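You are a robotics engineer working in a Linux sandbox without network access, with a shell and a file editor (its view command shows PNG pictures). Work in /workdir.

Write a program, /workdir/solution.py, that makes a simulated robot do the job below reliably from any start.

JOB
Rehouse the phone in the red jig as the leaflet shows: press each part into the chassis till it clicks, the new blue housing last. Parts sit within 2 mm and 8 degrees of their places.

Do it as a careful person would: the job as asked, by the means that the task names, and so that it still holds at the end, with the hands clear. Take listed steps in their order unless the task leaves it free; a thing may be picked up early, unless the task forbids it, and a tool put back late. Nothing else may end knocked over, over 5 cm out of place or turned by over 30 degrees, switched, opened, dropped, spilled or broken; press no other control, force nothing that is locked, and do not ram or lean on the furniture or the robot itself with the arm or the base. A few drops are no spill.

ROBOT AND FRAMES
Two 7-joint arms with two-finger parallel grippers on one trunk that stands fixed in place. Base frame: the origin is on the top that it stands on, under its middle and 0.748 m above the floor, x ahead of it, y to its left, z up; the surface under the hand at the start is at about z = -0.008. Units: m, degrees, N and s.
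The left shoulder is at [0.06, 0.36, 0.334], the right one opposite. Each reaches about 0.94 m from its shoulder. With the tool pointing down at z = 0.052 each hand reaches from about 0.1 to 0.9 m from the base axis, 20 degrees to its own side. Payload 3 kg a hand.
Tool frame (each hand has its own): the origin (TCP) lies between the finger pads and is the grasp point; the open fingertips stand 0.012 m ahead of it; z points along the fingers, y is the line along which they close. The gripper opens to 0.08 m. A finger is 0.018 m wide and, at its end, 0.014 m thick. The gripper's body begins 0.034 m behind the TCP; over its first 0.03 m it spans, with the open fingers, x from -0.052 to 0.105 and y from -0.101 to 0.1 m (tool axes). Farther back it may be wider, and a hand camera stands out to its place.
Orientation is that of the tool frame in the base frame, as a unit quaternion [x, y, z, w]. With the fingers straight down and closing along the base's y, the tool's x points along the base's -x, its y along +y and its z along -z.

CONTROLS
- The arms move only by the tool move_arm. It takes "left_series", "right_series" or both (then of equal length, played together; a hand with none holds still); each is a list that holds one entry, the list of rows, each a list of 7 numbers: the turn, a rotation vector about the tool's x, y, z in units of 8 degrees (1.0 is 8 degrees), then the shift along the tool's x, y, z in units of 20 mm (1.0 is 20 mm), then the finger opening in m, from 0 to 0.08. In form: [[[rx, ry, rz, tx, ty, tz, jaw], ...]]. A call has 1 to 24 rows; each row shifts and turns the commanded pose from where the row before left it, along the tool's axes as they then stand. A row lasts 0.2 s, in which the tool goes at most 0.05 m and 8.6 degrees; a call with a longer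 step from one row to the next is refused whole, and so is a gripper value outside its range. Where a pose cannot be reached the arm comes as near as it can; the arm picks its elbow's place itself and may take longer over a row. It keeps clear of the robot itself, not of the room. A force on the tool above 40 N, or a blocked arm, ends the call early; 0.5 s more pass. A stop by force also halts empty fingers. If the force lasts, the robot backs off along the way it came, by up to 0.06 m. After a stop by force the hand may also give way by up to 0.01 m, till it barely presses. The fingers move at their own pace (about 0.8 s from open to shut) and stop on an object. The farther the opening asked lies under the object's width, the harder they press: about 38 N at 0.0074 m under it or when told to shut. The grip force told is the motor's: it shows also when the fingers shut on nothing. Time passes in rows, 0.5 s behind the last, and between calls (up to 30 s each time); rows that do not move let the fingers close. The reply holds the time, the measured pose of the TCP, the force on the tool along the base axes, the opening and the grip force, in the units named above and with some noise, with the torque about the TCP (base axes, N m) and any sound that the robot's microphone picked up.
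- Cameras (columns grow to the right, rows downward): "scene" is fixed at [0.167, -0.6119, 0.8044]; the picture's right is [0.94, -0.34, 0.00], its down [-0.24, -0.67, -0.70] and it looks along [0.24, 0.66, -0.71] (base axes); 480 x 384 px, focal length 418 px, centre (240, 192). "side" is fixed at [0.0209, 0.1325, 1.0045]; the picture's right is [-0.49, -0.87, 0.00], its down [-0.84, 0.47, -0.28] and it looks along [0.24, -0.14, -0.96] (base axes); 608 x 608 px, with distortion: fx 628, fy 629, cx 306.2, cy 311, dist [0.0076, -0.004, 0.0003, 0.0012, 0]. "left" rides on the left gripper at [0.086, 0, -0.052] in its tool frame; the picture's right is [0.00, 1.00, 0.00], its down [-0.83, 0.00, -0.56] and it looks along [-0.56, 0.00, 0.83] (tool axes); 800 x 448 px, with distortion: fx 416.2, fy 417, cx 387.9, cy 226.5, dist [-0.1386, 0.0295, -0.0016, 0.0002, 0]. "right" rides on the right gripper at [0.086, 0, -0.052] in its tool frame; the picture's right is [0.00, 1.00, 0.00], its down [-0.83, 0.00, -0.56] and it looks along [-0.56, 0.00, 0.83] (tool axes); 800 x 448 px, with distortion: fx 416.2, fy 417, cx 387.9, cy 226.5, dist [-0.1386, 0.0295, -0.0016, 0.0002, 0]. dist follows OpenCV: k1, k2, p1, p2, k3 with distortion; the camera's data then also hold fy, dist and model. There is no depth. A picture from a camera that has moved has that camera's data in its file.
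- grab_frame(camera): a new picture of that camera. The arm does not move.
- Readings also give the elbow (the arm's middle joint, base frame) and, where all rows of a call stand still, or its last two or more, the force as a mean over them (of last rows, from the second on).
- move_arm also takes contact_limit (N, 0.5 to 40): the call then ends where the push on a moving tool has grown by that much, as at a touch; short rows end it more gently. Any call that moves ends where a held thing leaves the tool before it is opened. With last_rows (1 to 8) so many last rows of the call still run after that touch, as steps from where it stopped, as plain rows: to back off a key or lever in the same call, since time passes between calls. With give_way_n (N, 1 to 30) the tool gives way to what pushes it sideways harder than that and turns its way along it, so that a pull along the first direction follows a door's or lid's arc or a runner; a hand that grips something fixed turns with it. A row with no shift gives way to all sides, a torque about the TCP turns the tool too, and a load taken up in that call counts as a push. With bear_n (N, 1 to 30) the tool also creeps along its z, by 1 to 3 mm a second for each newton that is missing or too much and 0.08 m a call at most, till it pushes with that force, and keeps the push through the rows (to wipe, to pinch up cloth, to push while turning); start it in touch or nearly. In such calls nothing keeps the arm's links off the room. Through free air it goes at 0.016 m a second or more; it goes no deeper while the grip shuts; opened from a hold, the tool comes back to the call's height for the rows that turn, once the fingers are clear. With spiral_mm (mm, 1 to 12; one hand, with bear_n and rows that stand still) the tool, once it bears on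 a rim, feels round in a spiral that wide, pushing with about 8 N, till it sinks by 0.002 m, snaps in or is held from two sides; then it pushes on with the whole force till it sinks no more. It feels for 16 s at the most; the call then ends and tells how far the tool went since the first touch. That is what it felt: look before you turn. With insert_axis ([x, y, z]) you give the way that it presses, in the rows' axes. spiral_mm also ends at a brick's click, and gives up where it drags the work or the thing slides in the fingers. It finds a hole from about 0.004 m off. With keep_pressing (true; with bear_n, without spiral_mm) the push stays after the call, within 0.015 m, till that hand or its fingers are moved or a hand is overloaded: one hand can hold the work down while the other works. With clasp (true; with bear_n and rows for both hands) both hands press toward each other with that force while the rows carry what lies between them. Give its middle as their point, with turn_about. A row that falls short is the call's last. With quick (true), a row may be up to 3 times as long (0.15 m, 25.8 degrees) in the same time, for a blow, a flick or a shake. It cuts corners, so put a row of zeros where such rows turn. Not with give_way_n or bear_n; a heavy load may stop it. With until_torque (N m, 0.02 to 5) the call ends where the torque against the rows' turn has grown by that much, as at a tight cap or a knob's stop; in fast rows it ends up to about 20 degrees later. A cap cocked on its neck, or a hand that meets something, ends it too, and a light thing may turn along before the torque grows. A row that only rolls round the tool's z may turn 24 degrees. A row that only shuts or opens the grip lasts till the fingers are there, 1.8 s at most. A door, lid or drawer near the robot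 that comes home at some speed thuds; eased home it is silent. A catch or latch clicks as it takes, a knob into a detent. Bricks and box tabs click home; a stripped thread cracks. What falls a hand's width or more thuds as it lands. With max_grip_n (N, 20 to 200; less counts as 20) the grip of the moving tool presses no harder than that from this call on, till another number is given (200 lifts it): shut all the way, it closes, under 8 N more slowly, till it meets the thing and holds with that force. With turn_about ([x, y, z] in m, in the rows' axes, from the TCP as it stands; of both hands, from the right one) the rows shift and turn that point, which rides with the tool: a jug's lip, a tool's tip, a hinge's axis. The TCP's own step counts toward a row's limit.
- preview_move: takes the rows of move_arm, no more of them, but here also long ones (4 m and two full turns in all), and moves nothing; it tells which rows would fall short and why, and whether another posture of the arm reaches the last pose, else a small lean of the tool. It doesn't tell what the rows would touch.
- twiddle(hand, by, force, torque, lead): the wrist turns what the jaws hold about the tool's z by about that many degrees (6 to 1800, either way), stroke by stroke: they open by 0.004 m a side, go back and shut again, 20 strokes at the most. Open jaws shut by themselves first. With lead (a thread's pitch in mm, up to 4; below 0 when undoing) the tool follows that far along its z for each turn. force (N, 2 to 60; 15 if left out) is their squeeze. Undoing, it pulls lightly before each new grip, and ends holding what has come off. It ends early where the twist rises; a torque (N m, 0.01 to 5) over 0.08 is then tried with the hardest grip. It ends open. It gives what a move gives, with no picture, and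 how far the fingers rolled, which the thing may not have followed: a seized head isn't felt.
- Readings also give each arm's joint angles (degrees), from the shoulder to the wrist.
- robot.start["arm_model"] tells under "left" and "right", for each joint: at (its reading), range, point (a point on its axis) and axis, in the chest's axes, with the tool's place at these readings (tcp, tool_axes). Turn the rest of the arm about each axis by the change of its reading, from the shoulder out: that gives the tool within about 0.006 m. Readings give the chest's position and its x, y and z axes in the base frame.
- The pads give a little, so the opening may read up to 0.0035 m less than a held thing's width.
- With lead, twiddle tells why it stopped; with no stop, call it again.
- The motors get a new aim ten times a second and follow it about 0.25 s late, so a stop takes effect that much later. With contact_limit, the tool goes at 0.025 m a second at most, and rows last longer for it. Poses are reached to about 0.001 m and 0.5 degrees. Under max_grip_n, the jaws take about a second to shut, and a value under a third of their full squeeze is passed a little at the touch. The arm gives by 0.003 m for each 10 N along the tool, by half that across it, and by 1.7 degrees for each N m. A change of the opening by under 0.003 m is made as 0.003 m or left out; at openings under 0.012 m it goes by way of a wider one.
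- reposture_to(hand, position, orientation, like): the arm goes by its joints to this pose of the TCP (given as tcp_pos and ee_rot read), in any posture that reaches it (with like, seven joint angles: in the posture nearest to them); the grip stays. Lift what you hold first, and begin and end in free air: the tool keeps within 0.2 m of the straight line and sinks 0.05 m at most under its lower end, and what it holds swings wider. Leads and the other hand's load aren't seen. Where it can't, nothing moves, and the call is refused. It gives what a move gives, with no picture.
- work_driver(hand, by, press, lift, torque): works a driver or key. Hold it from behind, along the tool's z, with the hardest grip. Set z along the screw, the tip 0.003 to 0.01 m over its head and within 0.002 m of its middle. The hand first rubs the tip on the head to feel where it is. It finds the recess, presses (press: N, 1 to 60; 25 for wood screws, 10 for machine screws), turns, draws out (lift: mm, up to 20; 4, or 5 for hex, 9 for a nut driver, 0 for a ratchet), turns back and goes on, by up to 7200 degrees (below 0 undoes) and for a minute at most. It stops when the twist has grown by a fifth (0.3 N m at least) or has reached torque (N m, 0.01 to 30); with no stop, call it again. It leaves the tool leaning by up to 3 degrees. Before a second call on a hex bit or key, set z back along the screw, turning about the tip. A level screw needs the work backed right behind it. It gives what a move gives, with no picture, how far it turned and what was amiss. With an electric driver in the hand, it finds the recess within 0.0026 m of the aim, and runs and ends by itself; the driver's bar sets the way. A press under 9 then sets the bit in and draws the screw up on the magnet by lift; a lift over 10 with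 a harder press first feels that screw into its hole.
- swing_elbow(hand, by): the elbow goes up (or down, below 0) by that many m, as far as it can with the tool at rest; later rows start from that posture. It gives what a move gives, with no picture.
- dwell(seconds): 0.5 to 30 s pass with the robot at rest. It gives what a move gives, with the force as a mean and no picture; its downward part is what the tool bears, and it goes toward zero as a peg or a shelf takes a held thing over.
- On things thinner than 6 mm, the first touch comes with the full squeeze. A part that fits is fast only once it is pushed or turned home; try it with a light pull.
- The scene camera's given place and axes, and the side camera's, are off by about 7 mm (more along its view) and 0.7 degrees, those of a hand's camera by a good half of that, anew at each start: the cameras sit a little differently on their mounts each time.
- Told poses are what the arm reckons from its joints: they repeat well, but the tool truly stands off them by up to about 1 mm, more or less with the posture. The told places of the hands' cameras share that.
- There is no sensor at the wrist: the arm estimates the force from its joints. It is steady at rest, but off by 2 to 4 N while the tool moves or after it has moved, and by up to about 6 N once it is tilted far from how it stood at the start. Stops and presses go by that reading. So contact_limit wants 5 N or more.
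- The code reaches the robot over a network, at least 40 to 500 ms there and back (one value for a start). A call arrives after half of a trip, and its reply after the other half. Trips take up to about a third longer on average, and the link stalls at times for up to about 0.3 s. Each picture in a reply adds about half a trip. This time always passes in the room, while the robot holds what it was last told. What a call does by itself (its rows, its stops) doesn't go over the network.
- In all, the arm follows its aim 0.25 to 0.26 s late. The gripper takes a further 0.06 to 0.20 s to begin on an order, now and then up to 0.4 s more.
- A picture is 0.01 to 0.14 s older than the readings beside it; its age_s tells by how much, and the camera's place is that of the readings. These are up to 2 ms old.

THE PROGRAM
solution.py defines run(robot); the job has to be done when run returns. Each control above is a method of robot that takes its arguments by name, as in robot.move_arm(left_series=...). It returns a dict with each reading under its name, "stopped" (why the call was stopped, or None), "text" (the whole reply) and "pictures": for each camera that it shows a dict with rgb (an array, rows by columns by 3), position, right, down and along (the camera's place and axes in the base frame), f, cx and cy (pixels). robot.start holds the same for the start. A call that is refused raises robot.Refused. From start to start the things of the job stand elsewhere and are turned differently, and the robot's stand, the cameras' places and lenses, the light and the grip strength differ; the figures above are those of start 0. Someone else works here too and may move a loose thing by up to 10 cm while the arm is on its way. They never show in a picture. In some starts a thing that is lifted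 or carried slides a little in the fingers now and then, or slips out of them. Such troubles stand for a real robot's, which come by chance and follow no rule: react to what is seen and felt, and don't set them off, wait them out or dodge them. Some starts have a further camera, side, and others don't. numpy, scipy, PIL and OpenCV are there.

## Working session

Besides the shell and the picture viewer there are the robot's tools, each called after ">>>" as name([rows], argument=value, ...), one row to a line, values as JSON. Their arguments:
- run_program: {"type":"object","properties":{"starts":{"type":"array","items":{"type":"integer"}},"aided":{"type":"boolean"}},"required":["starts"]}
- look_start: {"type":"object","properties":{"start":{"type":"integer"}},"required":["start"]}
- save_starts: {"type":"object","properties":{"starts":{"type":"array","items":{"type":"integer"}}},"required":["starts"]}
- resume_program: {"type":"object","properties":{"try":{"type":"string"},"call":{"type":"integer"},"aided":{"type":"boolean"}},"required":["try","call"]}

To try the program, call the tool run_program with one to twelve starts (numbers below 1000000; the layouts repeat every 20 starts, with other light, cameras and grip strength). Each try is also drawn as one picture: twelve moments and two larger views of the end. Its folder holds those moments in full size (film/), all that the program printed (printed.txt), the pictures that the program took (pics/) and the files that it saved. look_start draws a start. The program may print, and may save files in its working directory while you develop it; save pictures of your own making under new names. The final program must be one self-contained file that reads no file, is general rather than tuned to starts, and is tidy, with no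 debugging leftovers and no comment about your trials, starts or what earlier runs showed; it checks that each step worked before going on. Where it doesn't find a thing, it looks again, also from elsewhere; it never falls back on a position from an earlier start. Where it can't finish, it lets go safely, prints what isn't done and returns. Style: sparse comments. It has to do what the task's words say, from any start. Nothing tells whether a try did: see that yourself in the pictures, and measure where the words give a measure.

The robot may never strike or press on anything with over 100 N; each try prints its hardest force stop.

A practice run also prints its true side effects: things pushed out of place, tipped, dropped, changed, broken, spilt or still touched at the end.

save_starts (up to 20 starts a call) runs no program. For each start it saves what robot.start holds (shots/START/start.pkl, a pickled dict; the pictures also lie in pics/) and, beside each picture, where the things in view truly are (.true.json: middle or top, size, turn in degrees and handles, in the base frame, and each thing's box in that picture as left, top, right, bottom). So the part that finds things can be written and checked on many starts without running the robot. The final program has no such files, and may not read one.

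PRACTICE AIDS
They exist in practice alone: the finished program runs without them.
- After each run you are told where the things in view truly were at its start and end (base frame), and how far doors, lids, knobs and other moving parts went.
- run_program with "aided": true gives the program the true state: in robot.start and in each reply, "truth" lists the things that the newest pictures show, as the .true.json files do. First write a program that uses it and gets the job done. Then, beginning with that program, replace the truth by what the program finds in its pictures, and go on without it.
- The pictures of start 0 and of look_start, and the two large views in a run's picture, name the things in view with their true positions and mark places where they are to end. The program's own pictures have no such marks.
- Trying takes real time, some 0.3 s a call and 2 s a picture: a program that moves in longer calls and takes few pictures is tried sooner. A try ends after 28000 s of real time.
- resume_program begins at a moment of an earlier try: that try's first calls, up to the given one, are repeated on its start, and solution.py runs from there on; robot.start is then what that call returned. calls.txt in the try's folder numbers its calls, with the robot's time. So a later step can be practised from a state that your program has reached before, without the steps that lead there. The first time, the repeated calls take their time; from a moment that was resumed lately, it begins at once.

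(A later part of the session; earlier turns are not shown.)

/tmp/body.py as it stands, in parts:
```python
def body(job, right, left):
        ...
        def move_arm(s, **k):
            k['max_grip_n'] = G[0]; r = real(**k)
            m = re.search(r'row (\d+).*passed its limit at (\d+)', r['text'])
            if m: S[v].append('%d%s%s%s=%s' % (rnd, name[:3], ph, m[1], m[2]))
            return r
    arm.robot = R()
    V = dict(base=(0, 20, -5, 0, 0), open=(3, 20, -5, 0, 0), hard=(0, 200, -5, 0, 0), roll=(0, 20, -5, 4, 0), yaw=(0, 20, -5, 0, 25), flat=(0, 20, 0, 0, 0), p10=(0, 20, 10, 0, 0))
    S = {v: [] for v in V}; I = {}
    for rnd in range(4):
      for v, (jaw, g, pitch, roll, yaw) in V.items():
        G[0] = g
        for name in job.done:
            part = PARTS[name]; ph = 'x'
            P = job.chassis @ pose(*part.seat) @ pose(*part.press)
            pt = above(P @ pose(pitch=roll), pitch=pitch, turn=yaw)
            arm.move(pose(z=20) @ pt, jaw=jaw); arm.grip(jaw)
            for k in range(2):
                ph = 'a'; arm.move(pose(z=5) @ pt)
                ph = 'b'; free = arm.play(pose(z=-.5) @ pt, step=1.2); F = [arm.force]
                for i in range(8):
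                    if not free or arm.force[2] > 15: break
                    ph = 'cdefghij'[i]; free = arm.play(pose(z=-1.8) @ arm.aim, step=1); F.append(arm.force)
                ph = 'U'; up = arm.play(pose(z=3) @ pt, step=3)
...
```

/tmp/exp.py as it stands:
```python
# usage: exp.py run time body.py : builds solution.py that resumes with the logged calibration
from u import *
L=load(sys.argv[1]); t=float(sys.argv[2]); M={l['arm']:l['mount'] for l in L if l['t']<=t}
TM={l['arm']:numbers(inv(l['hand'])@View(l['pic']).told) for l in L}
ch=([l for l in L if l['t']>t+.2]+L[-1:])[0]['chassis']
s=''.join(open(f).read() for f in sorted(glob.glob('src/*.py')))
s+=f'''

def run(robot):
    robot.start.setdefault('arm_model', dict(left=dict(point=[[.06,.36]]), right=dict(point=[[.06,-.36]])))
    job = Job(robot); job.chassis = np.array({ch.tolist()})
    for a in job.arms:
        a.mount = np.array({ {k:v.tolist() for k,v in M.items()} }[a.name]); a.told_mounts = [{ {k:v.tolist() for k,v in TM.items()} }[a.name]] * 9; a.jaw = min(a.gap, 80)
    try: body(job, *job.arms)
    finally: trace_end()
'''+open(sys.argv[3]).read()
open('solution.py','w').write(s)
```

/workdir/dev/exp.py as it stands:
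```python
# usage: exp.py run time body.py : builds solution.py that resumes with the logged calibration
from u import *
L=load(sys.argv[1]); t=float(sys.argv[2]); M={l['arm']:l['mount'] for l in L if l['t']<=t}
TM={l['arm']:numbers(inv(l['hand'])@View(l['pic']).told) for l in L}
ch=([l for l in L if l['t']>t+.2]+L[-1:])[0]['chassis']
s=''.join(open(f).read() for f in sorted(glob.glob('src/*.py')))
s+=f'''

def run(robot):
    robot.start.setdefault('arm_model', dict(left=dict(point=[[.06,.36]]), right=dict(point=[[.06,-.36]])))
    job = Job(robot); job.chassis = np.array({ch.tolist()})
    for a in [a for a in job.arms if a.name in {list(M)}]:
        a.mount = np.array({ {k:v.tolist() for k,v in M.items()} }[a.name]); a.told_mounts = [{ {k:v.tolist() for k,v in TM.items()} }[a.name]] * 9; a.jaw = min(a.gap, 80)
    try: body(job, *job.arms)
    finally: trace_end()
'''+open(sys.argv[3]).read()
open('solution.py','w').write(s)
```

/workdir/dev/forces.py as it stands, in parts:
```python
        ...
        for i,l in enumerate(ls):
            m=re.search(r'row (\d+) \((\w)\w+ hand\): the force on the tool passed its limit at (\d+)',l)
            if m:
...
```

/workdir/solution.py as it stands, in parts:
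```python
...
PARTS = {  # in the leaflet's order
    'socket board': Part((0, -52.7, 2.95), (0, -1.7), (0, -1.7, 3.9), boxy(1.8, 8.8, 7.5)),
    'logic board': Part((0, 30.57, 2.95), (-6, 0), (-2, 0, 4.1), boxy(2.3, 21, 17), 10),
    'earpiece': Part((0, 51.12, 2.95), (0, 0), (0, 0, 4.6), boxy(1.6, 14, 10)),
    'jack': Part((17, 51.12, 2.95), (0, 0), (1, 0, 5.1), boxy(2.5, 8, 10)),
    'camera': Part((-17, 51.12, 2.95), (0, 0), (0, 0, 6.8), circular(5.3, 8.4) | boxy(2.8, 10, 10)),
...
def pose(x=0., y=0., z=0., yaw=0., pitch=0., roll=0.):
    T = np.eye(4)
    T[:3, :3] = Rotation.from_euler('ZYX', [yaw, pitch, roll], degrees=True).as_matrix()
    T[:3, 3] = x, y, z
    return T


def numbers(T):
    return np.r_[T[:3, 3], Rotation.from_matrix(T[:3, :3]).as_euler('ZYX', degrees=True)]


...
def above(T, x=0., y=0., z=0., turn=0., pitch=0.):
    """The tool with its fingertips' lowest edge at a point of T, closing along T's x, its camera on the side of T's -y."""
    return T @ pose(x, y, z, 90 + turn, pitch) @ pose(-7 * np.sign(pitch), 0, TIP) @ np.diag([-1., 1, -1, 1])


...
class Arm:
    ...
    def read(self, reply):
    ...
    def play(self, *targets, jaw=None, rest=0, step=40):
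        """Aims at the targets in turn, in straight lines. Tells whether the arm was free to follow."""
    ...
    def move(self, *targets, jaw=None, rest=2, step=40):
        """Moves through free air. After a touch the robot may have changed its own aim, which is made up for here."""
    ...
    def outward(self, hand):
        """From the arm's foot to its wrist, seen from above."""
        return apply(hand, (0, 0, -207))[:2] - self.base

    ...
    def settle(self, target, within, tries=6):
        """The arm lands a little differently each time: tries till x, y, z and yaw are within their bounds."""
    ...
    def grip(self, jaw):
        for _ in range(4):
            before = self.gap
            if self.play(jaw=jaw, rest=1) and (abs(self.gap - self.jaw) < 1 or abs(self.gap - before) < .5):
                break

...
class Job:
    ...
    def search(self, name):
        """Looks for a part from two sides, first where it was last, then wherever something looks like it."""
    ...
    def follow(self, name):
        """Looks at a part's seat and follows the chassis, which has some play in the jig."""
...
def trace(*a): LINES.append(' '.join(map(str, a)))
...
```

```bash
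cd /workdir && grep "^P [01]" runs/041_start62/trace.txt | sed 's/  */ /g; s/\[ /[/g; s/True/T/g; s/False/F/g' | cut -c1-130 | head -44; grep "^C" runs/041_start62/trace.txt | sed 's/  */ /g' | tr '\n' ' ' | cut -c1-1000; grep -c pop runs/041_start62/trace.txt
```

```text
P 0 base soc F T [-0.7 -1.3 2.5] [-0.6 -0.1 1.3]
P 0 base soc F T [-1.1 -0.1 1.2] [-0.7 1. 0. ]
P 0 base log T T [-0.4 -1.9 4.4] [-1. -3.5 9.9] [-1.4 -4.6 12.5] [-2.2 -6.3 17.8]
P 0 base log F T [-1.1 -2.4 3.6] [-2. -4.1 8.9] [-2.1 -5. 11.7] [-0.8 -0.1 -0.5]
P 0 open soc F T [-0.3 -0.3 1.6] [0.1 0.1 0.3]
P 0 open soc F T [0.4 -1.3 1.2] [0.3 -0.1 0.6]
P 0 open log F T [-0.1 -0.2 0.7] [-0.8 -2.1 6. ] [-1.2 -3. 8.7] [-1.8 -4.8 13.9] [0.6 0.6 -0.2]
P 0 open log T T [0. -0.8 1.3] [-0.7 -2.8 6.4] [-1.1 -3.7 8.9] [-2. -5.4 14.3] [-2.7 -7.4 19.9]
P 0 hard soc F T [1.2 0.9 0.7] [0.2 0.9 -1.3]
P 0 hard soc T T [0.5 1. 1.2] [0.6 -0.5 6.8] [1. -1.5 9.7] [0.4 -3.5 15.5]
P 0 hard log T F [-1.1 -0.6 0.4] [-1.7 -2.2 4.6] [-2.3 -3.8 9.9] [-2.9 -5.7 14.9] [-3.4 -6.8 18. ]
P 0 hard log T F [0.1 0.3 2. ] [-0.8 -1.7 7.3] [-1.4 -3.7 12.6] [0.5 -3.9 14.3] [-0.3 -5.7 19.9]
P 0 roll soc T T [-0.9 -2.7 7.9] [-0.3 -2.3 7.1] [-0.8 -4.1 12.9] [-1. -4.8 15.7]
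P 0 roll soc T T [-0.4 1.1 3.6] [0.2 -1.8 7.8] [0.1 -3.6 13.5] [-0.5 -1.7 15.4]
P 0 roll log T F [-0.8 1.9 1.3] [-1.5 -0.5 7.3] [-2. -1.4 9.9] [-2.8 -0.5 14.5] [-3.9 -2.3 19.6]
P 0 roll log T T [0.4 -1.2 0.5] [-1.3 -0.7 4.7] [-2. -2.2 10. ] [-2.6 -3.1 12.6] [-3.5 -4.8 17.8]
P 0 yaw soc F T [0.5 -0.1 2.3] [-0.2 -0.2 2.8]
P 0 yaw soc F T [0.5 0.2 1.3] [0.4 -0.2 -0.1]
P 0 yaw log F T [-0.4 -0.6 -0.5] [-0.8 -1.9 3.3] [-1.7 -3.7 8.7] [0.8 1.2 0.4]
P 0 yaw log T F [0.7 -1.5 1.2] [0.3 -2.9 6.3] [-0.3 -3.7 9.2] [-1.3 -5.7 14.7] [-2.3 -7.5 20.2]
P 0 flat soc F F [0.3 -0.4 1.5] [-0.1 0.4 -1. ]
P 0 flat soc F T [0.8 0. -1.6]
P 0 flat log F T [0.1 0.1 -0.8] [-0.6 -1.4 3.4] [-1.8 -3.4 9. ] [-1. -2. 10.8]
P 0 flat log F T [0.6 -1.2 0.9] [-0.1 -2.1 3.4] [-1.3 -4.1 8.9] [0.9 0.6 -0.8]
P 0 p10 soc F T [0.6 -1.1 1.6] [0. 0.7 -1.9]
P 0 p10 soc F T [0.4 -0.5 0.9] [0.1 0.7 -1.3]
P 0 p10 log F T [0. -0.2 1.2] [-1. -2.1 6.3] [-1.6 -3.1 9.4] [0.8 1.2 -0.6]
P 0 p10 log F T [1.3 0.7 -2.1]
P 1 base soc T T [-0.3 -0.9 1.7] [-0.4 -1.8 7.7] [-0.7 -3.2 10.9] [-1.2 -5. 16.6]
P 1 base soc T F [-0.6 -0.9 2. ] [-0.7 -2.7 6.9] [-0.5 -4.2 9.9] [-0.8 -6. 15.5]
P 1 base log T F [-0.5 -0.3 1.1] [-1.3 -2.1 7.1] [-1.5 -2.8 9.5] [-2.3 -4.7 14.9] [-3.1 -6. 20.3]
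P 1 base log F T [0.2 0.2 1.2] [-0.6 -1.9 6.6] [-1.1 -2.9 9.2] [1.4 -0.3 4.3] [-1.5 -2.1 10.6]
P 1 open soc T F [-1.3 0.5 1.8] [-1.8 -1.3 6.9] [-1.8 -3.4 13.2] [-2.1 -4.4 16. ]
P 1 open soc T T [-0.3 -0.8 1.6] [0.1 -2.4 6.6] [0.2 -3.5 9.8] [0. -5.7 15.5]
P 1 open log T F [-0.3 -1.1 2.3] [-0.6 -2.2 6.8] [-0.9 -3. 9.3] [-1.8 -4.9 14.5] [-2.7 -6.6 19.9]
P 1 open log F T [-0.2 -0.4 2.6] [-1.5 -2. 6.8] [-1.7 -3. 9.3] [1.1 1.2 -0.9]
P 1 hard soc T T [0. -0.2 4.7] [-1.1 -2.4 10.5] [-1.2 -3.4 13.7] [-1.6 -5.2 19.3]
P 1 hard soc T F [-1.1 -1.9 7. ] [-0.1 -0.6 9.3] [-0.6 -1.3 12.3] [-0.9 -5.6 18.7]
P 1 hard log T F [0. -1. 2.6] [-0.8 -2.4 7. ] [-1.2 -4. 12.1] [-1.7 -4.9 14.9] [-2.6 -6.7 20.2]
P 1 hard log F T [0.2 -0.4 4.6] [-0.2 -1.4 7.5] [-0.8 -3.4 12.5] [0.3 0.6 0.4]
P 1 roll soc T T [0.5 -1.4 4.1] [0.1 -3.1 9.5] [-0.2 -4. 12.6] [-1. -5.7 18.1]
P 1 roll soc T T [0.3 -0.2 1.4] [0. 0.5 5.8] [-0.3 -0.4 8.9] [-0.7 -2.4 14.5] [-1.3 -3.9 19.9]
P 1 roll log T T [-0.6 -1. 1.9] [-0.9 -1.2 4.4] [-2. -3. 9.5] [-2.7 -4.6 14.9] [-3.9 -6.5 20.1]
P 1 roll log T T [-0.2 -0.4 1.6] [-0.7 -2.6 6.7] [-1.3 -3.2 9.3] [-2.2 -5.1 14.7] [-3.1 -6.5 20.1]
C [279.43 56.89 -0.08 -88.14] C [279.3 56.85 -0.05 -88.09] C [279.08 56.86 -0.07 -88.07] C [279.29 56.12 -0.02 -88.12] C [278.92 56.97 -0.01 -88.13] C [279.52 56.88 -0.03 -88.12] C [279.64 57.07 -0.05 -88.11] C [279.54 57. -0.02 -88.13] C [279.61 56.97 0. -88.12] C [279.03 56.89 -0.02 -88.1 ] C [279.95 56.9 0.01 -88.05] C [279.8 56.88 0.05 -88.12] C [279.48 56.6 0.03 -88.14] C [279.58 56.82 0.03 -88.14] C [279.48 57.01 0.03 -88.1 ] C [279.23 57.04 0.04 -88.12] C [279.16 56.63 0.08 -88.17] C [278.9 56.27 0.06 -88.12] C [279.48 56.9 0.01 -88.08] C [279.46 56.88 0.02 -88.09] C [280.01 56.97 0.02 -88.1 ] C [279.43 56.72 0.02 -88.15] C [279.37 56.76 -0.04 -88.17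] C [279.91 56.93 -0.01 -88.15] C [279.25 56.85 0.01 -88.18] C [279.37 56.96 0.02 -88.11] C [279.59 56.78 0.03 -88.21] C [279.65 56.97 0.03 -88.13] 
0
```

```bash
cd /workdir && python3 - <<'EOF'
s=open('/tmp/body.py').read()
import re
s=re.sub(r'    V = dict.*\n','    V = dict(one=(30, -5, 0, 22), oneB=(30, -5, 0, -22), oneflat=(30, 0, 0, 22), corner=(0, -5, 5, -13), cornerB=(0, -5, -5, 13), edge=(0, 0, 5, -13), corner10=(0, -5, 10, -13), one25=(30, 25, 0, 22))\n',s)
s=s.replace('(jaw, g, pitch, roll, yaw)','(jaw, pitch, roll, dx)').replace('        G[0] = g\n','')
s=s.replace('pitch=pitch, turn=yaw)','dx, pitch=pitch)').replace('for rnd in range(4)','for rnd in range(3)')
open('/tmp/body.py','w').write(s)
EOF
python3 dev/exp.py 037_start62 138.6 /tmp/body.py && python3 -m py_compile solution.py
```

```text
(no output)
```

>>> resume_program(try="037_start62", call=103)

```text
start 62: the program ran to its end; ended at 1168 s after 894 calls; force stops 27, the hardest at 40 N; side effects: none; picture: runs/042_start62/film.png
truly, at the start (base frame, m): blue logic board middle [0.306, -0.059, 0.005], turned -80.0 degrees; green socket board middle [0.167, 0.231, 0.005], turned -90.0 degrees; square camera middle [0.277, 0.252, 0.007], turned -92.0 degrees; gold earpiece middle [0.276, 0.202, 0.006], turned -94.0 degrees; white headphone jack middle [0.274, 0.152, 0.006], turned -89.0 degrees; round vibration motor middle [0.222, 0.254, 0.005], turned -91.0 degrees; long loudspeaker middle [0.221, 0.204, 0.006], turned -93.0 degrees; orange link strip middle [0.191, 0.151, 0.005], turned -95.0 degrees; black board shield middle [0.248, -0.073, 0.006], turned -75.0 degrees; small phone battery middle [0.18, -0.089, 0.006], turned -77.0 degrees; new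 blue housing middle [0.262, -0.166, 0.008], turned -79.0 degrees; blue charging board middle [0.352, 0.367, 0.033], turned -88.0 degrees; phone leaflet middle [0.537, 0.08, 0.123], turned -71.0 degrees; white sleeve middle [0.379, 0.504, 0.02], turned -88.0 degrees; silver torch lens middle [0.294, 0.367, 0.008], turned -88.0 degrees; power bank leaflet middle [0.542, 0.681, 0.123], turned -88.0 degrees
truly, at the end (base frame, m): blue logic board middle [0.31, 0.058, 0.005], turned -88.0 degrees; green socket board middle [0.227, 0.055, 0.005], turned -88.0 degrees; square camera middle [0.277, 0.252, 0.007], turned -92.0 degrees; gold earpiece middle [0.276, 0.202, 0.006], turned -94.0 degrees; white headphone jack middle [0.274, 0.152, 0.006], turned -89.0 degrees; round vibration motor middle [0.222, 0.254, 0.005], turned -91.0 degrees; long loudspeaker middle [0.221, 0.204, 0.006], turned -93.0 degrees; orange link strip middle [0.191, 0.151, 0.005], turned -95.0 degrees; black board shield middle [0.248, -0.073, 0.006], turned -75.0 degrees; small phone battery middle [0.18, -0.089, 0.006], turned -77.0 degrees; new blue housing middle [0.262, -0.166, 0.008], turned -79.0 degrees; stripped phone chassis middle [0.279, 0.057, 0.003], turned -88.0 degrees; small parts mat middle [0.221, 0.204, -0.003], turned -92.0 degrees; large parts mat middle [0.251, -0.121, 0.001], turned -77.0 degrees; phone leaflet middle [0.537, 0.08, 0.123], turned -71.0 degrees; blue port bung middle [0.254, 0.343, 0.008], turned -88.0 degrees
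one 0socc2=40 1socc2=40 2socc2=40 2loge2=40
oneB 0socd2=40 0loge2=40 0loge2=40 1logU3=40 2logU3=40 2loge2=40
oneflat 1socc2=40
corner 0loge2=40 1loge2=40 1logf2=40
cornerB
edge 0loge2=40 1loge2=40 1logf2=40 2logf2=40 2logf2=40
corner10 1socf2=40 1soce2=40 1logg2=40 2soce2=40 2logf1=40
one25 0socc2=40 1socU3=40 2socc2=40
```

```bash
cd /workdir && cat > /tmp/body.py <<'EOF'
def body(job, right, left):
    arm = job.arm = right; job.done = list(PARTS)[:NDONE]
    real = job.robot.move_arm
    class R:
        Refused = job.robot.Refused
        def __getattr__(s, k): return getattr(job.robot, k)
        def move_arm(s, **k):
            r = real(**k)
            m = re.search(r'row (\d+).*passed its limit at (\d+)', r['text'])
            if m: S[v].append('%s%s%s=%s' % (name[:1], ph, m[1], m[2]))
            if 'pop' in r['text']: S[v].append('POP')
            return r
    arm.robot = R()
    V = [m + r for r in ('', 'r') for m in 'ABCD']
    S = {v: [] for v in V}
    for rnd in range(3):
      for v in V:
        for name in job.done[:2]:
            part = PARTS[name]; ph = 'x'
            P = job.chassis @ pose(*part.seat) @ pose(*part.press)
            pts = [above(P @ pose(pitch=-4 * ('r' in v)), pitch=p) for p in (-5, 5, 15, 25, 35)]
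            pt = next((T for T in pts if np.linalg.norm(arm.outward(T)) > 290), pts[-1])
            arm.move(pose(z=20) @ pt, jaw=0); arm.grip(0)
            Z = lambda *zs: arm.play(*(pose(z=z) @ pt for z in zs))
            for k in range(2):
                for d in [7] if v[0] != 'D' else [[2, 5], [3.5, 6.5]][k]:
                    ph = 'a'; arm.move(pose(z=1) @ pt, step=7)
                    ph = 'p'
                    if v[0] in 'AD': Z(-d / 2, -d, 15)
                    if v[0] == 'B': Z(-1, -3, -5, -7, 15)
                    if v[0] == 'C': Z(-3, -7); trace('F', arm.force); ph = 'U'; Z(15)
                    ph = 'x'; arm.move(pose(z=15) @ pt)
        job.follow('logic board'); trace('C', numbers(job.chassis)[:4])
    for v in V: print(v, *S[v])
EOF
sed 's/NDONE/2/' /tmp/body.py > /tmp/body2.py; python3 dev/exp.py 037_start62 138.6 /tmp/body2.py && python3 -m py_compile solution.py
```

```text
(no output)
```

>>> resume_program(try="037_start62", call=103)

```text
start 62: the program crashed; ended at 190 s after 42 calls; force stops 5, the hardest at 40 N; side effects: rh sub is still touched; picture: runs/043_start62/film.png
truly, at the start (base frame, m): blue logic board middle [0.306, -0.059, 0.005], turned -80.0 degrees; green socket board middle [0.167, 0.231, 0.005], turned -90.0 degrees; square camera middle [0.277, 0.252, 0.007], turned -92.0 degrees; gold earpiece middle [0.276, 0.202, 0.006], turned -94.0 degrees; white headphone jack middle [0.274, 0.152, 0.006], turned -89.0 degrees; round vibration motor middle [0.222, 0.254, 0.005], turned -91.0 degrees; long loudspeaker middle [0.221, 0.204, 0.006], turned -93.0 degrees; orange link strip middle [0.191, 0.151, 0.005], turned -95.0 degrees; black board shield middle [0.248, -0.073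, 0.006], turned -75.0 degrees; small phone battery middle [0.18, -0.089, 0.006], turned -77.0 degrees; new blue housing middle [0.262, -0.166, 0.008], turned -79.0 degrees; blue charging board middle [0.352, 0.367, 0.033], turned -88.0 degrees; phone leaflet middle [0.537, 0.08, 0.123], turned -71.0 degrees; white sleeve middle [0.379, 0.504, 0.02], turned -88.0 degrees; silver torch lens middle [0.294, 0.367, 0.008], turned -88.0 degrees; power bank leaflet middle [0.542, 0.681, 0.123], turned -88.0 degrees
truly, at the end (base frame, m): blue logic board middle [0.309, 0.058, 0.005], turned -88.0 degrees; green socket board middle [0.226, 0.055, 0.005], turned -88.0 degrees; square camera middle [0.277, 0.252, 0.007], turned -92.0 degrees; gold earpiece middle [0.276, 0.202, 0.006], turned -94.0 degrees; white headphone jack middle [0.274, 0.152, 0.006], turned -89.0 degrees; round vibration motor middle [0.222, 0.254, 0.005], turned -91.0 degrees; long loudspeaker middle [0.221, 0.204, 0.006], turned -93.0 degrees; orange link strip middle [0.191, 0.151, 0.005], turned -95.0 degrees; black board shield middle [0.248, -0.073, 0.006], turned -75.0 degrees; small phone battery middle [0.18, -0.089, 0.006], turned -77.0 degrees; new blue housing middle [0.262, -0.166, 0.008], turned -79.0 degrees; stripped phone chassis middle [0.279, 0.057, 0.003], turned -88.0 degrees; small parts mat middle [0.221, 0.204, -0.003], turned -92.0 degrees; large parts mat middle [0.251, -0.121, 0.001], turned -77.0 degrees; red button middle [0.21, 0.341, 0.008], turned -88.0 degrees; blue port bung middle [0.254, 0.343, 0.008], turned -88.0 degrees
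Traceback (most recent call last):
  File "solution.py", line 1117, in run
    try: body(job, *job.arms)
         ~~~~^^^^^^^^^^^^^^^^
  File "solution.py", line 1150, in body
    ph = 'x'; arm.move(pose(z=15) @ pt)
              ~~~~~~~~^^^^^^^^^^^^^^^^^
  File "solution.py", line 553, in move
    raise Trouble(f'the {self.name} arm was stopped')
<run_path>.Trouble: the right arm was stopped
```

```bash
cd /workdir && cut -c1-260 runs/043_start62/trace.txt | sed 's/(the readings are from after the stop); the commanded pose is now the measured one//; s/the force on the tool passed its limit//' | head -20; tail -12 runs/043_start62/calls.txt
```

```text
  chassis [ 0.03 -0.28  0.06 -0.  ] 0.93
C [279.61  56.88  -0.07 -88.13]
   >> 165.8 ['stopped in row 3 (right hand):  at 40 N '] [-0.4  0.6 -1.7]
   >> 176.9 ['stopped in row 5 (right hand):  at 40 N '] [-0.1  0.1 -0.1]
   >> 181.0 ['stopped in row 2 (right hand):  at 40 N '] [ 0.7 -0.1 -0.6]
  chassis [ 0.02 -0.3   0.02 -0.01] 0.94
C [279.31  56.86  -0.05 -88.14]
F [-1.4 -5.5 17.7]
   >> 189.6 ['stopped in row 1 (right hand):  at 40 N '] [0.1 1.1 0.1]
   >> 190.2 ['stopped in row 1 (right hand):  at 40 N '] [ 0.1 -1.3 -0.7]
134 178.6 s move_arm
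135 180.0 s move_arm
136 181.0 s move_arm
137 182.2 s move_arm
138 183.6 s move_arm
139 183.7 s grab_frame
140 185.4 s move_arm
141 186.2 s move_arm
142 187.7 s move_arm
143 188.7 s move_arm
144 189.6 s move_arm
145 190.2 s move_arm
```

```bash
cd /workdir && cut -c1-260 runs/039_start79/trace.txt | sed 's/(the readings are from after the stop); the commanded pose is now the measured one//; s/the force on the tool passed its limit//' | grep -v "late\|RESYNC" | head -20; grep "  press\|choose" runs/037_start104/trace.txt | cut -c1-100; grep -h "Nothing\|stops so far" -r runs/00[2-8]*/printed.txt | head -5
```

```text
   >> 316.0 ['stopped in row 2 (right hand):  at 40 N '] [ 1.3  1.5 -2. ]
   >> 319.2 ['stopped in row 5 (right hand):  at 40 N '] [ 1.2  1.6 -1. ]
   >> 323.5 ['stopped in row 5 (right hand):  at 40 N '] [ 2.1  1.  -1.1]
   >> 343.3 ['stopped in row 2 (right hand):  at 67 N '] [ 0.9 -0.8  0.5]
   >> 351.3 ['stopped in row 2 (right hand):  at 91 N '] [-0.8  0.4  2.9]
  choose right 90 pitch -18 [-6.7 -1.7  4. ] 17.9 crowd 0.0 12.6 after 22 ['r0/24/-3=hlgeB:30']
  press 1.8/5.2 0.6/9.0 0.5/12.0 0.4/17.9 1
  choose left 0 pitch 0 [-6.   0.   2.3] 0.6 crowd 0.0 0.0 after 0 []
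  press 1.4/6.8 1.0/12.3 0.0/15.4 0.0/18.9 1
  choose right 0 pitch 0 [0.  0.  1.6] 0.8 crowd 0.0 0.0 after 0 []
  press 1.5/5.2 0.2/8.1 0.0/13.2 1
  choose right 0 pitch 0 [0.  0.  2.5] 0.0 crowd 0.0 0.0 after 0 []
  press 1.4/6.6 0.4/10.6 0.3/16.7 1
  choose right 0 pitch 0 [0.  0.  2.8] 0.1 crowd 0.0 0.0 after 0 []
  press 1.9/5.5 1.6/11.1 0.6/12.4 0.5/16.8 1
  choose right 0 pitch 36 [-0.  -5.7  5.7] 4.6 crowd 0.0 0.0 after 30 ['r-30/0/0=hlgeO:20']
  press 0.5/4.1 0.4/7.6 0.3/13.7 1
  choose right 90 pitch 0 [0.  0.  2.2] 2.5 crowd 0.0 0.0 after 1 ['r0/12/-4=lB:16']
  press 1.4/6.4 1.0/10.1 0.2/13.4 0.1/19.1 1
  choose right 0 pitch 12 [-0.  -6.8  3. ] 4.6 crowd 3.0 0.0 after 3 ['r0/-10/5=hlgeB:49']
  press 1.3/5.4 1.1/9.4 0.0/13.4 -0.1/19.5 1
  choose left 0 pitch 12 [-0.  -6.8  4.5] 2.1 crowd 0.0 0.0 after 0 []
  press 1.6/6.6 1.4/12.1 0.2/17.3 0.1/22.9 1
  choose left 0 pitch 0 [0.  0.  2.2] 0.1 crowd 0.0 0.0 after 0 []
  press 1.3/5.7 1.1/10.5 1.0/13.5 -0.2/19.0 -0.3/21.9 1
  choose left 0 pitch 36 [-0.  39.3  7.1] 6.1 crowd 0.0 0.0 after 7 ['l0/0/45=hlgeB:15']
  press 1.6/5.2 1.3/11.0 1.2/14.6 0.2/18.6 0.1/24.4 1
STOP l t 51.1 p [241.9 191.7  19. ] e [-0.2  0.5 -9. ] [-0.11 -0.12  0.16] f [1.5 1.3 2.9] gap 13.0 0.0 stopped in row 1 (left hand): the force on the tool passed its limit at 54 N (the readings are from after the stop); the commanded pose is now the measured one ['stops so far: 1, the hardest at 54 N', 'stopped in row 1 (left hand): the force on the tool passed its limit at 54 N (the readings are from after the stop); the commanded pose is now the measured one']
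green jaw 13 18.6/15.8 ['stops so far: 1, the hardest at 54 N']
STOP l t 56.2 p [298.3 169.5  16.6] e [ -0.1    0.25 -11.4 ] [ 0.   -0.11  0.06] f [0.7 0.5 1.6] gap 7.8 37.8 stopped in row 1 (left hand): the force on the tool passed its limit at 70 N (the readings are from after the stop); the commanded pose is now the measured one ['stops so far: 2, the hardest at 70 N', 'stopped in row 1 (left hand): the force on the tool passed its limit at 70 N (the readings are from after the stop); the commanded pose is now the measured one']
speaker jaw 0 16.0/4.1 15.9/15.8 ['stops so far: 2, the hardest at 70 N']
motor jaw 0 12.8/4.5 12.7/11.6 ['stops so far: 2, the hardest at 70 N']
```

```bash
cd /workdir && cat > /tmp/body.py <<'EOF'
def body(job, right, left):
    arm = job.arm = right; job.done = list(PARTS)[:NDONE]
    real = job.robot.move_arm
    class R:
        Refused = job.robot.Refused
        def __getattr__(s, k): return getattr(job.robot, k)
        def move_arm(s, **k):
            r = real(**k)
            m = re.search(r'row (\d+).*passed its limit at (\d+)', r['text'])
            if m: S[v].append('%s%s%s%s' % (name[:1], ph, m[1], '=' + m[2] if m[2] != '40' else ''))
            if 'pop' in r['text']: S[v].append('POP')
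            return r
    arm.robot = R()
    def go(T, **k):
        for _ in range(5):
            try: return arm.move(T, **k)
            except Trouble: pass
    V = [m + r for r in 'bcr' for m in 'AEB']
    S = {v: [] for v in V}
    for rnd in range(3):
      for v in V:
        for name in job.done[:2]:
            part = PARTS[name]; ph = 'x'
            P = job.chassis @ pose(*part.seat) @ pose(*part.press)
            roll, dx = dict(b=(0, 0), c=(-5, 13), r=(-4, 0))[v[1]]
            pts = [above(P @ pose(pitch=roll), dx, pitch=p) for p in (-5, 5, 15, 25, 35)]
            pt = next((T for T in pts if np.linalg.norm(arm.outward(T)) > 290), pts[-1])
            go(pose(z=20) @ pt, jaw=0); arm.grip(0)
            Z = lambda *zs: arm.play(*(pose(z=z) @ pt for z in zs))
            for k in range(3):
                    ph = 'a'; go(pose(z=2) @ pt, step=7)
                    ph = 'p'
                    if v[0] == 'A': ok = Z(-2.5, -7, 15)
                    if v[0] == 'E': ok = Z(-7, 15)
                    if v[0] == 'B': ok = Z(-1, -3, -5, -7, 15)
                    ph = 'x'
                    if not ok: go(pose(z=15) @ pt)
      job.follow('logic board'); trace('C', numbers(job.chassis)[:4])
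    for v in V: print(v, *S[v])
EOF
sed 's/NDONE/2/' /tmp/body.py > /tmp/body2.py; python3 dev/exp.py 037_start62 138.6 /tmp/body2.py && python3 -m py_compile solution.py
```

```text
(no output)
```

>>> resume_program(try="037_start62", call=103)

```text
start 62: the program ran to its end; ended at 762 s after 480 calls; force stops 19, the hardest at 48 N; side effects: none; picture: runs/044_start62/film.png
truly, at the start (base frame, m): blue logic board middle [0.306, -0.059, 0.005], turned -80.0 degrees; green socket board middle [0.167, 0.231, 0.005], turned -90.0 degrees; square camera middle [0.277, 0.252, 0.007], turned -92.0 degrees; gold earpiece middle [0.276, 0.202, 0.006], turned -94.0 degrees; white headphone jack middle [0.274, 0.152, 0.006], turned -89.0 degrees; round vibration motor middle [0.222, 0.254, 0.005], turned -91.0 degrees; long loudspeaker middle [0.221, 0.204, 0.006], turned -93.0 degrees; orange link strip middle [0.191, 0.151, 0.005], turned -95.0 degrees; black board shield middle [0.248, -0.073, 0.006], turned -75.0 degrees; small phone battery middle [0.18, -0.089, 0.006], turned -77.0 degrees; new blue housing middle [0.262, -0.166, 0.008], turned -79.0 degrees; blue charging board middle [0.352, 0.367, 0.033], turned -88.0 degrees; phone leaflet middle [0.537, 0.08, 0.123], turned -71.0 degrees; white sleeve middle [0.379, 0.504, 0.02], turned -88.0 degrees; silver torch lens middle [0.294, 0.367, 0.008], turned -88.0 degrees; power bank leaflet middle [0.542, 0.681, 0.123], turned -88.0 degrees
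truly, at the end (base frame, m): blue logic board middle [0.309, 0.057, 0.005], turned -88.0 degrees; green socket board middle [0.226, 0.054, 0.005], turned -88.0 degrees; square camera middle [0.277, 0.252, 0.007], turned -92.0 degrees; gold earpiece middle [0.276, 0.202, 0.006], turned -94.0 degrees; white headphone jack middle [0.274, 0.152, 0.006], turned -89.0 degrees; round vibration motor middle [0.222, 0.254, 0.005], turned -91.0 degrees; long loudspeaker middle [0.221, 0.204, 0.006], turned -93.0 degrees; orange link strip middle [0.191, 0.151, 0.005], turned -95.0 degrees; black board shield middle [0.248, -0.073, 0.006], turned -75.0 degrees; small phone battery middle [0.18, -0.089, 0.006], turned -77.0 degrees; new blue housing middle [0.262, -0.166, 0.008], turned -79.0 degrees; stripped phone chassis middle [0.279, 0.056, 0.003], turned -88.0 degrees; small parts mat middle [0.221, 0.204, -0.003], turned -92.0 degrees; large parts mat middle [0.251, -0.121, 0.001], turned -77.0 degrees; phone leaflet middle [0.537, 0.08, 0.123], turned -71.0 degrees; blue port bung middle [0.254, 0.343, 0.008], turned -88.0 degrees
Ab lp2 lp2 sp2 sp3 sp3
Eb lp2 lp2 lp2 sp2 lp2 sp2 lp2=42 lp2
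Bb sp4 lp2 sp2 lp5=48 lp2
Ac
Ec
Bc
Ar
Er sp2
Br
```

```bash
cd /workdir && python3 - <<'EOF'
s=open('/tmp/body.py').read()
s=s.replace("V = [m + r for r in 'bcr' for m in 'AEB']","V = [m + r for r in 'cd' for m in 'ABS'] + ['Sb']").replace("r=(-4, 0)","d=(5, -13)")
s=s.replace("      for v in V:\n        for name","      for v in V[:-1] if rnd < 2 else V:\n        for name")
s=s.replace("                    ph = 'x'\n","""                    if v[0] == 'S':
                        ok = Z(-.5)
                        for i in range(8):
                            if not ok or arm.force[2] > 15: break
                            ph = 'cdefghij'[i]; ok = arm.play(pose(z=-1.8) @ arm.aim, step=1)
                        trace('F', v, name, arm.force, arm.at[2, 3] - pt[2, 3])
                        ph = 'U'; ok = Z(15) and ok
                    ph = 'x'
""")
open('/tmp/body2.py','w').write(s.replace('NDONE','6'))
EOF
python3 dev/exp.py 037_start79 306.9 /tmp/body2.py && python3 -m py_compile solution.py
```

```text
(no output)
```

>>> resume_program(try="037_start79", call=225)

```text
start 79: the program ran to its end; ended at 981 s after 494 calls; force stops 25, the hardest at 40 N; side effects: none; picture: runs/045_start79/film.png
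truly, at the start (base frame, m): blue logic board middle [0.301, -0.561, 0.007], turned -106.0 degrees; green socket board middle [0.164, -0.221, 0.007], turned -88.0 degrees; square camera middle [0.274, -0.196, 0.009], turned -90.0 degrees; gold earpiece middle [0.274, -0.246, 0.008], turned -92.0 degrees; white headphone jack middle [0.274, -0.296, 0.008], turned -87.0 degrees; long loudspeaker middle [0.219, -0.246, 0.008], turned -91.0 degrees; orange link strip middle [0.192, -0.3, 0.007], turned -93.0 degrees; black board shield middle [0.243, -0.548, 0.008], turned -101.0 degrees; small phone battery middle [0.176, -0.532, 0.008], turned -103.0 degrees; new blue housing middle [0.214, -0.637, 0.01], turned -105.0 degrees; phone leaflet middle [0.533, -0.522, 0.125], turned -83.0 degrees; stripped phone chassis middle [0.306, -0.401, 0.005], turned -86.0 degrees; power bank leaflet middle [0.543, 0.234, 0.125], turned -86.0 degrees; blue charging board middle [0.366, -0.087, 0.035], turned -86.0 degrees; white sleeve middle [0.387, 0.05, 0.022], turned -86.0 degrees; large parts mat middle [0.224, -0.593, 0.003], turned -103.0 degrees
truly, at the end (base frame, m): blue logic board middle [0.337, -0.398, 0.007], turned -86.0 degrees; green socket board middle [0.254, -0.405, 0.007], turned -86.0 degrees; square camera middle [0.356, -0.38, 0.008], turned -85.0 degrees; gold earpiece middle [0.357, -0.397, 0.007], turned -86.0 degrees; white headphone jack middle [0.359, -0.414, 0.007], turned -84.0 degrees; round vibration motor middle [0.265, -0.383, 0.007], turned -89.0 degrees; long loudspeaker middle [0.219, -0.246, 0.008], turned -91.0 degrees; orange link strip middle [0.192, -0.3, 0.007], turned -93.0 degrees; black board shield middle [0.243, -0.548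, 0.008], turned -101.0 degrees; small phone battery middle [0.176, -0.532, 0.008], turned -103.0 degrees; new blue housing middle [0.214, -0.637, 0.01], turned -105.0 degrees; stripped phone chassis middle [0.307, -0.401, 0.005], turned -86.0 degrees; small parts mat middle [0.219, -0.246, -0.001], turned -90.0 degrees; phone leaflet middle [0.534, -0.522, 0.125], turned -83.0 degrees; large parts mat middle [0.224, -0.593, 0.003], turned -103.0 degrees; blue port bung middle [0.27, -0.116, 0.01], turned -86.0 degrees
Ac lp3
Bc lp5 lp5
Sc lf2 le2
Ad lp3 lp3 lp3 lp2 lp3 lp3
Bd lp4 lp3 lp3 lp5 lp5
Sd ld2 lc2 lc2 ld2 lc2
Sb sa5 sU1 sp1 sc1
```

```bash
cd /workdir && grep "^F" runs/045_start79/trace.txt | sed 's/  */ /g' | cut -c1-50 | tail -18 | tr '\n' ';'
```

```text
F Sc socket board [-1. 0. 18.1] -0.837533020628129;F Sc socket board [ 1. -1.2 17.4] -0.8375330206281;F Sc socket board [ 1.1 0.3 21.6] -1.3375330206281;F Sc logic board [-1.3 -2.9 15.8] -1.9619724452122;F Sc logic board [ 0. -1. 16.5] -2.061972445212241;F Sc logic board [-0.7 -0.1 15.5] -2.0619724452122;F Sd socket board [-0.3 3. 15.1] -0.73753302062812;F Sd socket board [-2.2 2.9 17.1] -0.7375330206281;F Sd socket board [-0.7 3.8 17.5] -0.7375330206281;F Sd logic board [-1.2 -0.1 16.7] -0.9619724452122;F Sd logic board [2.2 0.6 1.8] 0.03802755478776021;F Sd logic board [ 0.6 -0.3 1.7] -0.16197244521224;F Sb socket board [ 0. 0.4 16.3] 0.94280776448959;F Sb socket board [1.1 0.2 0.1] 1.3428077644895922;F Sb socket board [ 1.6 0.1 -2. ] 1.94280776448959;F Sb logic board [-1.2 0.8 16.6] 0.023240774080267;F Sb logic board [-1.5 0.8 15.7] 0.123240774080265;F Sb logic board [-3. 0.8 21.4] -0.176759225919735;
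```

```bash
cd /workdir && cat > /tmp/body3.py <<'EOF'
def body(job, right, left):
    arm = job.arm = right; job.done = list(PARTS)[:6]
    def go(T, **k):
        for _ in range(5):
            try: return arm.move(T, **k)
            except Trouble: pass
    part = PARTS['camera']; P = job.chassis @ pose(*part.seat) @ pose(*part.press)
    for jaw, ds in (0, [(-d, 0) for d in (0, 4, 6, 7, 8, 9, 10, 11, 12, 14, 16, 18, 19)] + [(0, d) for d in (6, 9, 10, 11, 12, 13, 14)]), :
      for dx, dy in ds:
        pt = above(P, dx, dy)
        go(pose(z=8) @ pt, jaw=jaw); arm.grip(jaw); go(pose(z=3) @ pt); arm.settle(pose(z=3) @ pt, [.3, .3, 1, 1])
        ok = arm.play(pose(z=-.5) @ pt, step=1.2); L = []
        for i in range(8):
            L.append('%.1f/%.0f' % (arm.at[2, 3] - pt[2, 3], arm.force[2]))
            if not ok or arm.force[2] > 10: break
            ok = arm.play(pose(z=-1.5) @ arm.aim, step=1)
        print(dx, dy, *L[-2:], '' if ok else 'STOP', end=' | ')
        arm.play(pose(z=8) @ pt); go(pose(z=8) @ pt)
EOF
python3 dev/exp.py 037_start79 306.9 /tmp/body3.py && python3 -m py_compile solution.py
```

```text
(no output)
```

>>> resume_program(try="037_start79", call=225)

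```text
start 79: the program ran to its end; ended at 550 s after 204 calls; force stops 9, the hardest at 42 N; side effects: none; picture: runs/046_start79/film.png
truly, at the start (base frame, m): blue logic board middle [0.301, -0.561, 0.007], turned -106.0 degrees; green socket board middle [0.164, -0.221, 0.007], turned -88.0 degrees; square camera middle [0.274, -0.196, 0.009], turned -90.0 degrees; gold earpiece middle [0.274, -0.246, 0.008], turned -92.0 degrees; white headphone jack middle [0.274, -0.296, 0.008], turned -87.0 degrees; long loudspeaker middle [0.219, -0.246, 0.008], turned -91.0 degrees; orange link strip middle [0.192, -0.3, 0.007], turned -93.0 degrees; black board shield middle [0.243, -0.548, 0.008], turned -101.0 degrees; small phone battery middle [0.176, -0.532, 0.008], turned -103.0 degrees; new blue housing middle [0.214, -0.637, 0.01], turned -105.0 degrees; phone leaflet middle [0.533, -0.522, 0.125], turned -83.0 degrees; stripped phone chassis middle [0.306, -0.401, 0.005], turned -86.0 degrees; power bank leaflet middle [0.543, 0.234, 0.125], turned -86.0 degrees; blue charging board middle [0.366, -0.087, 0.035], turned -86.0 degrees; white sleeve middle [0.387, 0.05, 0.022], turned -86.0 degrees; large parts mat middle [0.224, -0.593, 0.003], turned -103.0 degrees
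truly, at the end (base frame, m): blue logic board middle [0.336, -0.399, 0.007], turned -86.0 degrees; green socket board middle [0.254, -0.405, 0.007], turned -86.0 degrees; square camera middle [0.356, -0.38, 0.008], turned -85.0 degrees; gold earpiece middle [0.357, -0.397, 0.007], turned -86.0 degrees; white headphone jack middle [0.358, -0.414, 0.007], turned -84.0 degrees; long loudspeaker middle [0.219, -0.246, 0.008], turned -91.0 degrees; orange link strip middle [0.192, -0.3, 0.007], turned -93.0 degrees; black board shield middle [0.243, -0.548, 0.008], turned -101.0 degrees; small phone battery middle [0.176, -0.532, 0.008], turned -103.0 degrees; new blue housing middle [0.214, -0.637, 0.01], turned -105.0 degrees; stripped phone chassis middle [0.306, -0.401, 0.005], turned -86.0 degrees; small parts mat middle [0.219, -0.246, -0.001], turned -90.0 degrees; phone leaflet middle [0.534, -0.522, 0.125], turned -83.0 degrees; large parts mat middle [0.224, -0.593, 0.003], turned -103.0 degrees; blue port bung middle [0.27, -0.116, 0.01], turned -86.0 degrees; red button middle [0.226, -0.119, 0.01], turned -86.0 degrees
0 0 0.3/6 0.4/0 STOP | -4 0 0.5/3 0.7/-0 STOP | -6 0 0.6/3 0.7/0 STOP | -7 0 0.3/2 0.4/2 STOP | -8 0 0.8/2 0.7/0 STOP | -9 0 0.6/2 0.7/0 STOP | -10 0 0.4/6 0.4/-0 STOP | -11 0 0.2/6 -0.4/11  | -12 0 0.5/4 0.6/2 STOP | -14 0 -0.0/7 -0.1/11  | -16 0 0.1/7 -0.1/11  | -18 0 -2.0/9 -2.2/14  | -19 0 -3.8/9 -3.9/12  | 0 6 1.3/0 STOP | 0 9 0.5/8 0.4/12  | 0 10 0.5/10 0.4/14  | 0 11 0.1/2 -1.1/21  | 0 12 -1.5/8 -1.6/12  | 0 13 -3.4/7 -3.4/10  | 0 14 -3.7/10 -3.7/16  |
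```

```bash
cd /workdir && python3 - <<'EOF'
import re,collections
for r in '041','042':
  D=collections.defaultdict(list)
  for l in open(f'runs/{r}_start62/trace.txt'):
    if l.startswith('P '):
        w=l.split(); F=[float(x.split()[2]) for x in re.findall(r'\[(.*?)\]',l)]
        D[w[2],w[3]].append(','.join('%.0f'%f for f in F)+('' if w[4]=='True' else '!'))
  for k,v in D.items():
    if r=='042' or k[0] in('roll',): print(*k,*v)
EOF
```

```text
roll soc 8,7,13,16 4,8,14,15 4,10,13,18 1,6,9,14,20 4,6,9,14,20 3,6,12,15,20 4,7,12,15 4,7,13,15
roll log 1,7,10,14,20 0,5,10,13,18 2,4,10,15,20 2,7,9,15,20 1,7,10,14,16 1,6,3,12,18 1,6,9,14,19 2,7,9,15,20
one soc 2,5,10,13,19 1,-2! 1,0! 2,8,11,16 2,7,10,16 1,-1!
one log 2,5,10,15 0,4,10,15 1,4,9,12,17 1,4,10,13,18 0,4,11,-1! 2,7,10,15,17
oneB soc 0,6,1! 1,6,11,13,16 1,6,10,15 1,7,10,14,20 5,7,13,16 4,8,13,16
oneB log 1,6,8,-1! 1,6,9,-1! -0,4,9,14,17 1,8,12,14,20 2,8,10,14,20 2,5,10,-0!
oneflat soc 4,5,11,17 4,7,13,16 4,7,12,18 -1,-2! 4,7,13,16 4,7,13,16
oneflat log 1,6,9,15,20 1,6,9,14,20 0,3,9,12,18 -0,4,8,11,17 1,7,10,15 2,7,9,15
corner soc 3,6,5,13,18 0,5,8,12,15,17 1,4,9,12,16 1,4,9,12,15 4,7,11,16 2,6,9,14,17
corner log -1,2,6,1! 1,3,8,13,16 0,3,6,-0! -1,2,6,2,0! 1,5,10,13,18 1,4,9,14,17
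cornerB soc 3,6,9,14,17 -1,4,8,10,14,18 2,7,10,16 2,6,10,15,17 0,4,8,13,16 1,3,7,13,16
cornerB log -0,3,6,9,12,17 -1,3,6,10,17 -1,1,6,9,16 -1,3,6,9,12,17 0,3,7,10,15,18 -0,3,7,10,14,18
edge soc 0,4,9,12,17 2,4,10,13,19 0,4,7,13,18 1,4,10,13,18 -1,4,6,9,16 -1,4,7,10,16
edge log -1,4,6,1! 2,6,10,14,17 -1,3,6,1! 0,6,9,14,1! -1,1,6,5,-1! -1,3,6,11,2!
corner10 soc 4,7,12,15,19 1,4,10,12,15 3,6,10,14,1! 2,6,11,2! 3,6,10,3! 0,6,9,12,17
corner10 log 0,3,7,12,12,18 0,4,8,24 3,6,9,27 -2,1,5,9,13,3! 2,5,8,12,15 2,6,12,9,2!
one25 soc -0,-3! 7,6,14,18 6,10,18 0,7,11,17 3,-2! -1,7,14,18
one25 log 2,7,11,18 0,7,14,17 -1,6,9,16 -1,4,8,15,21 0,7,10,17 4,7,14,18
```

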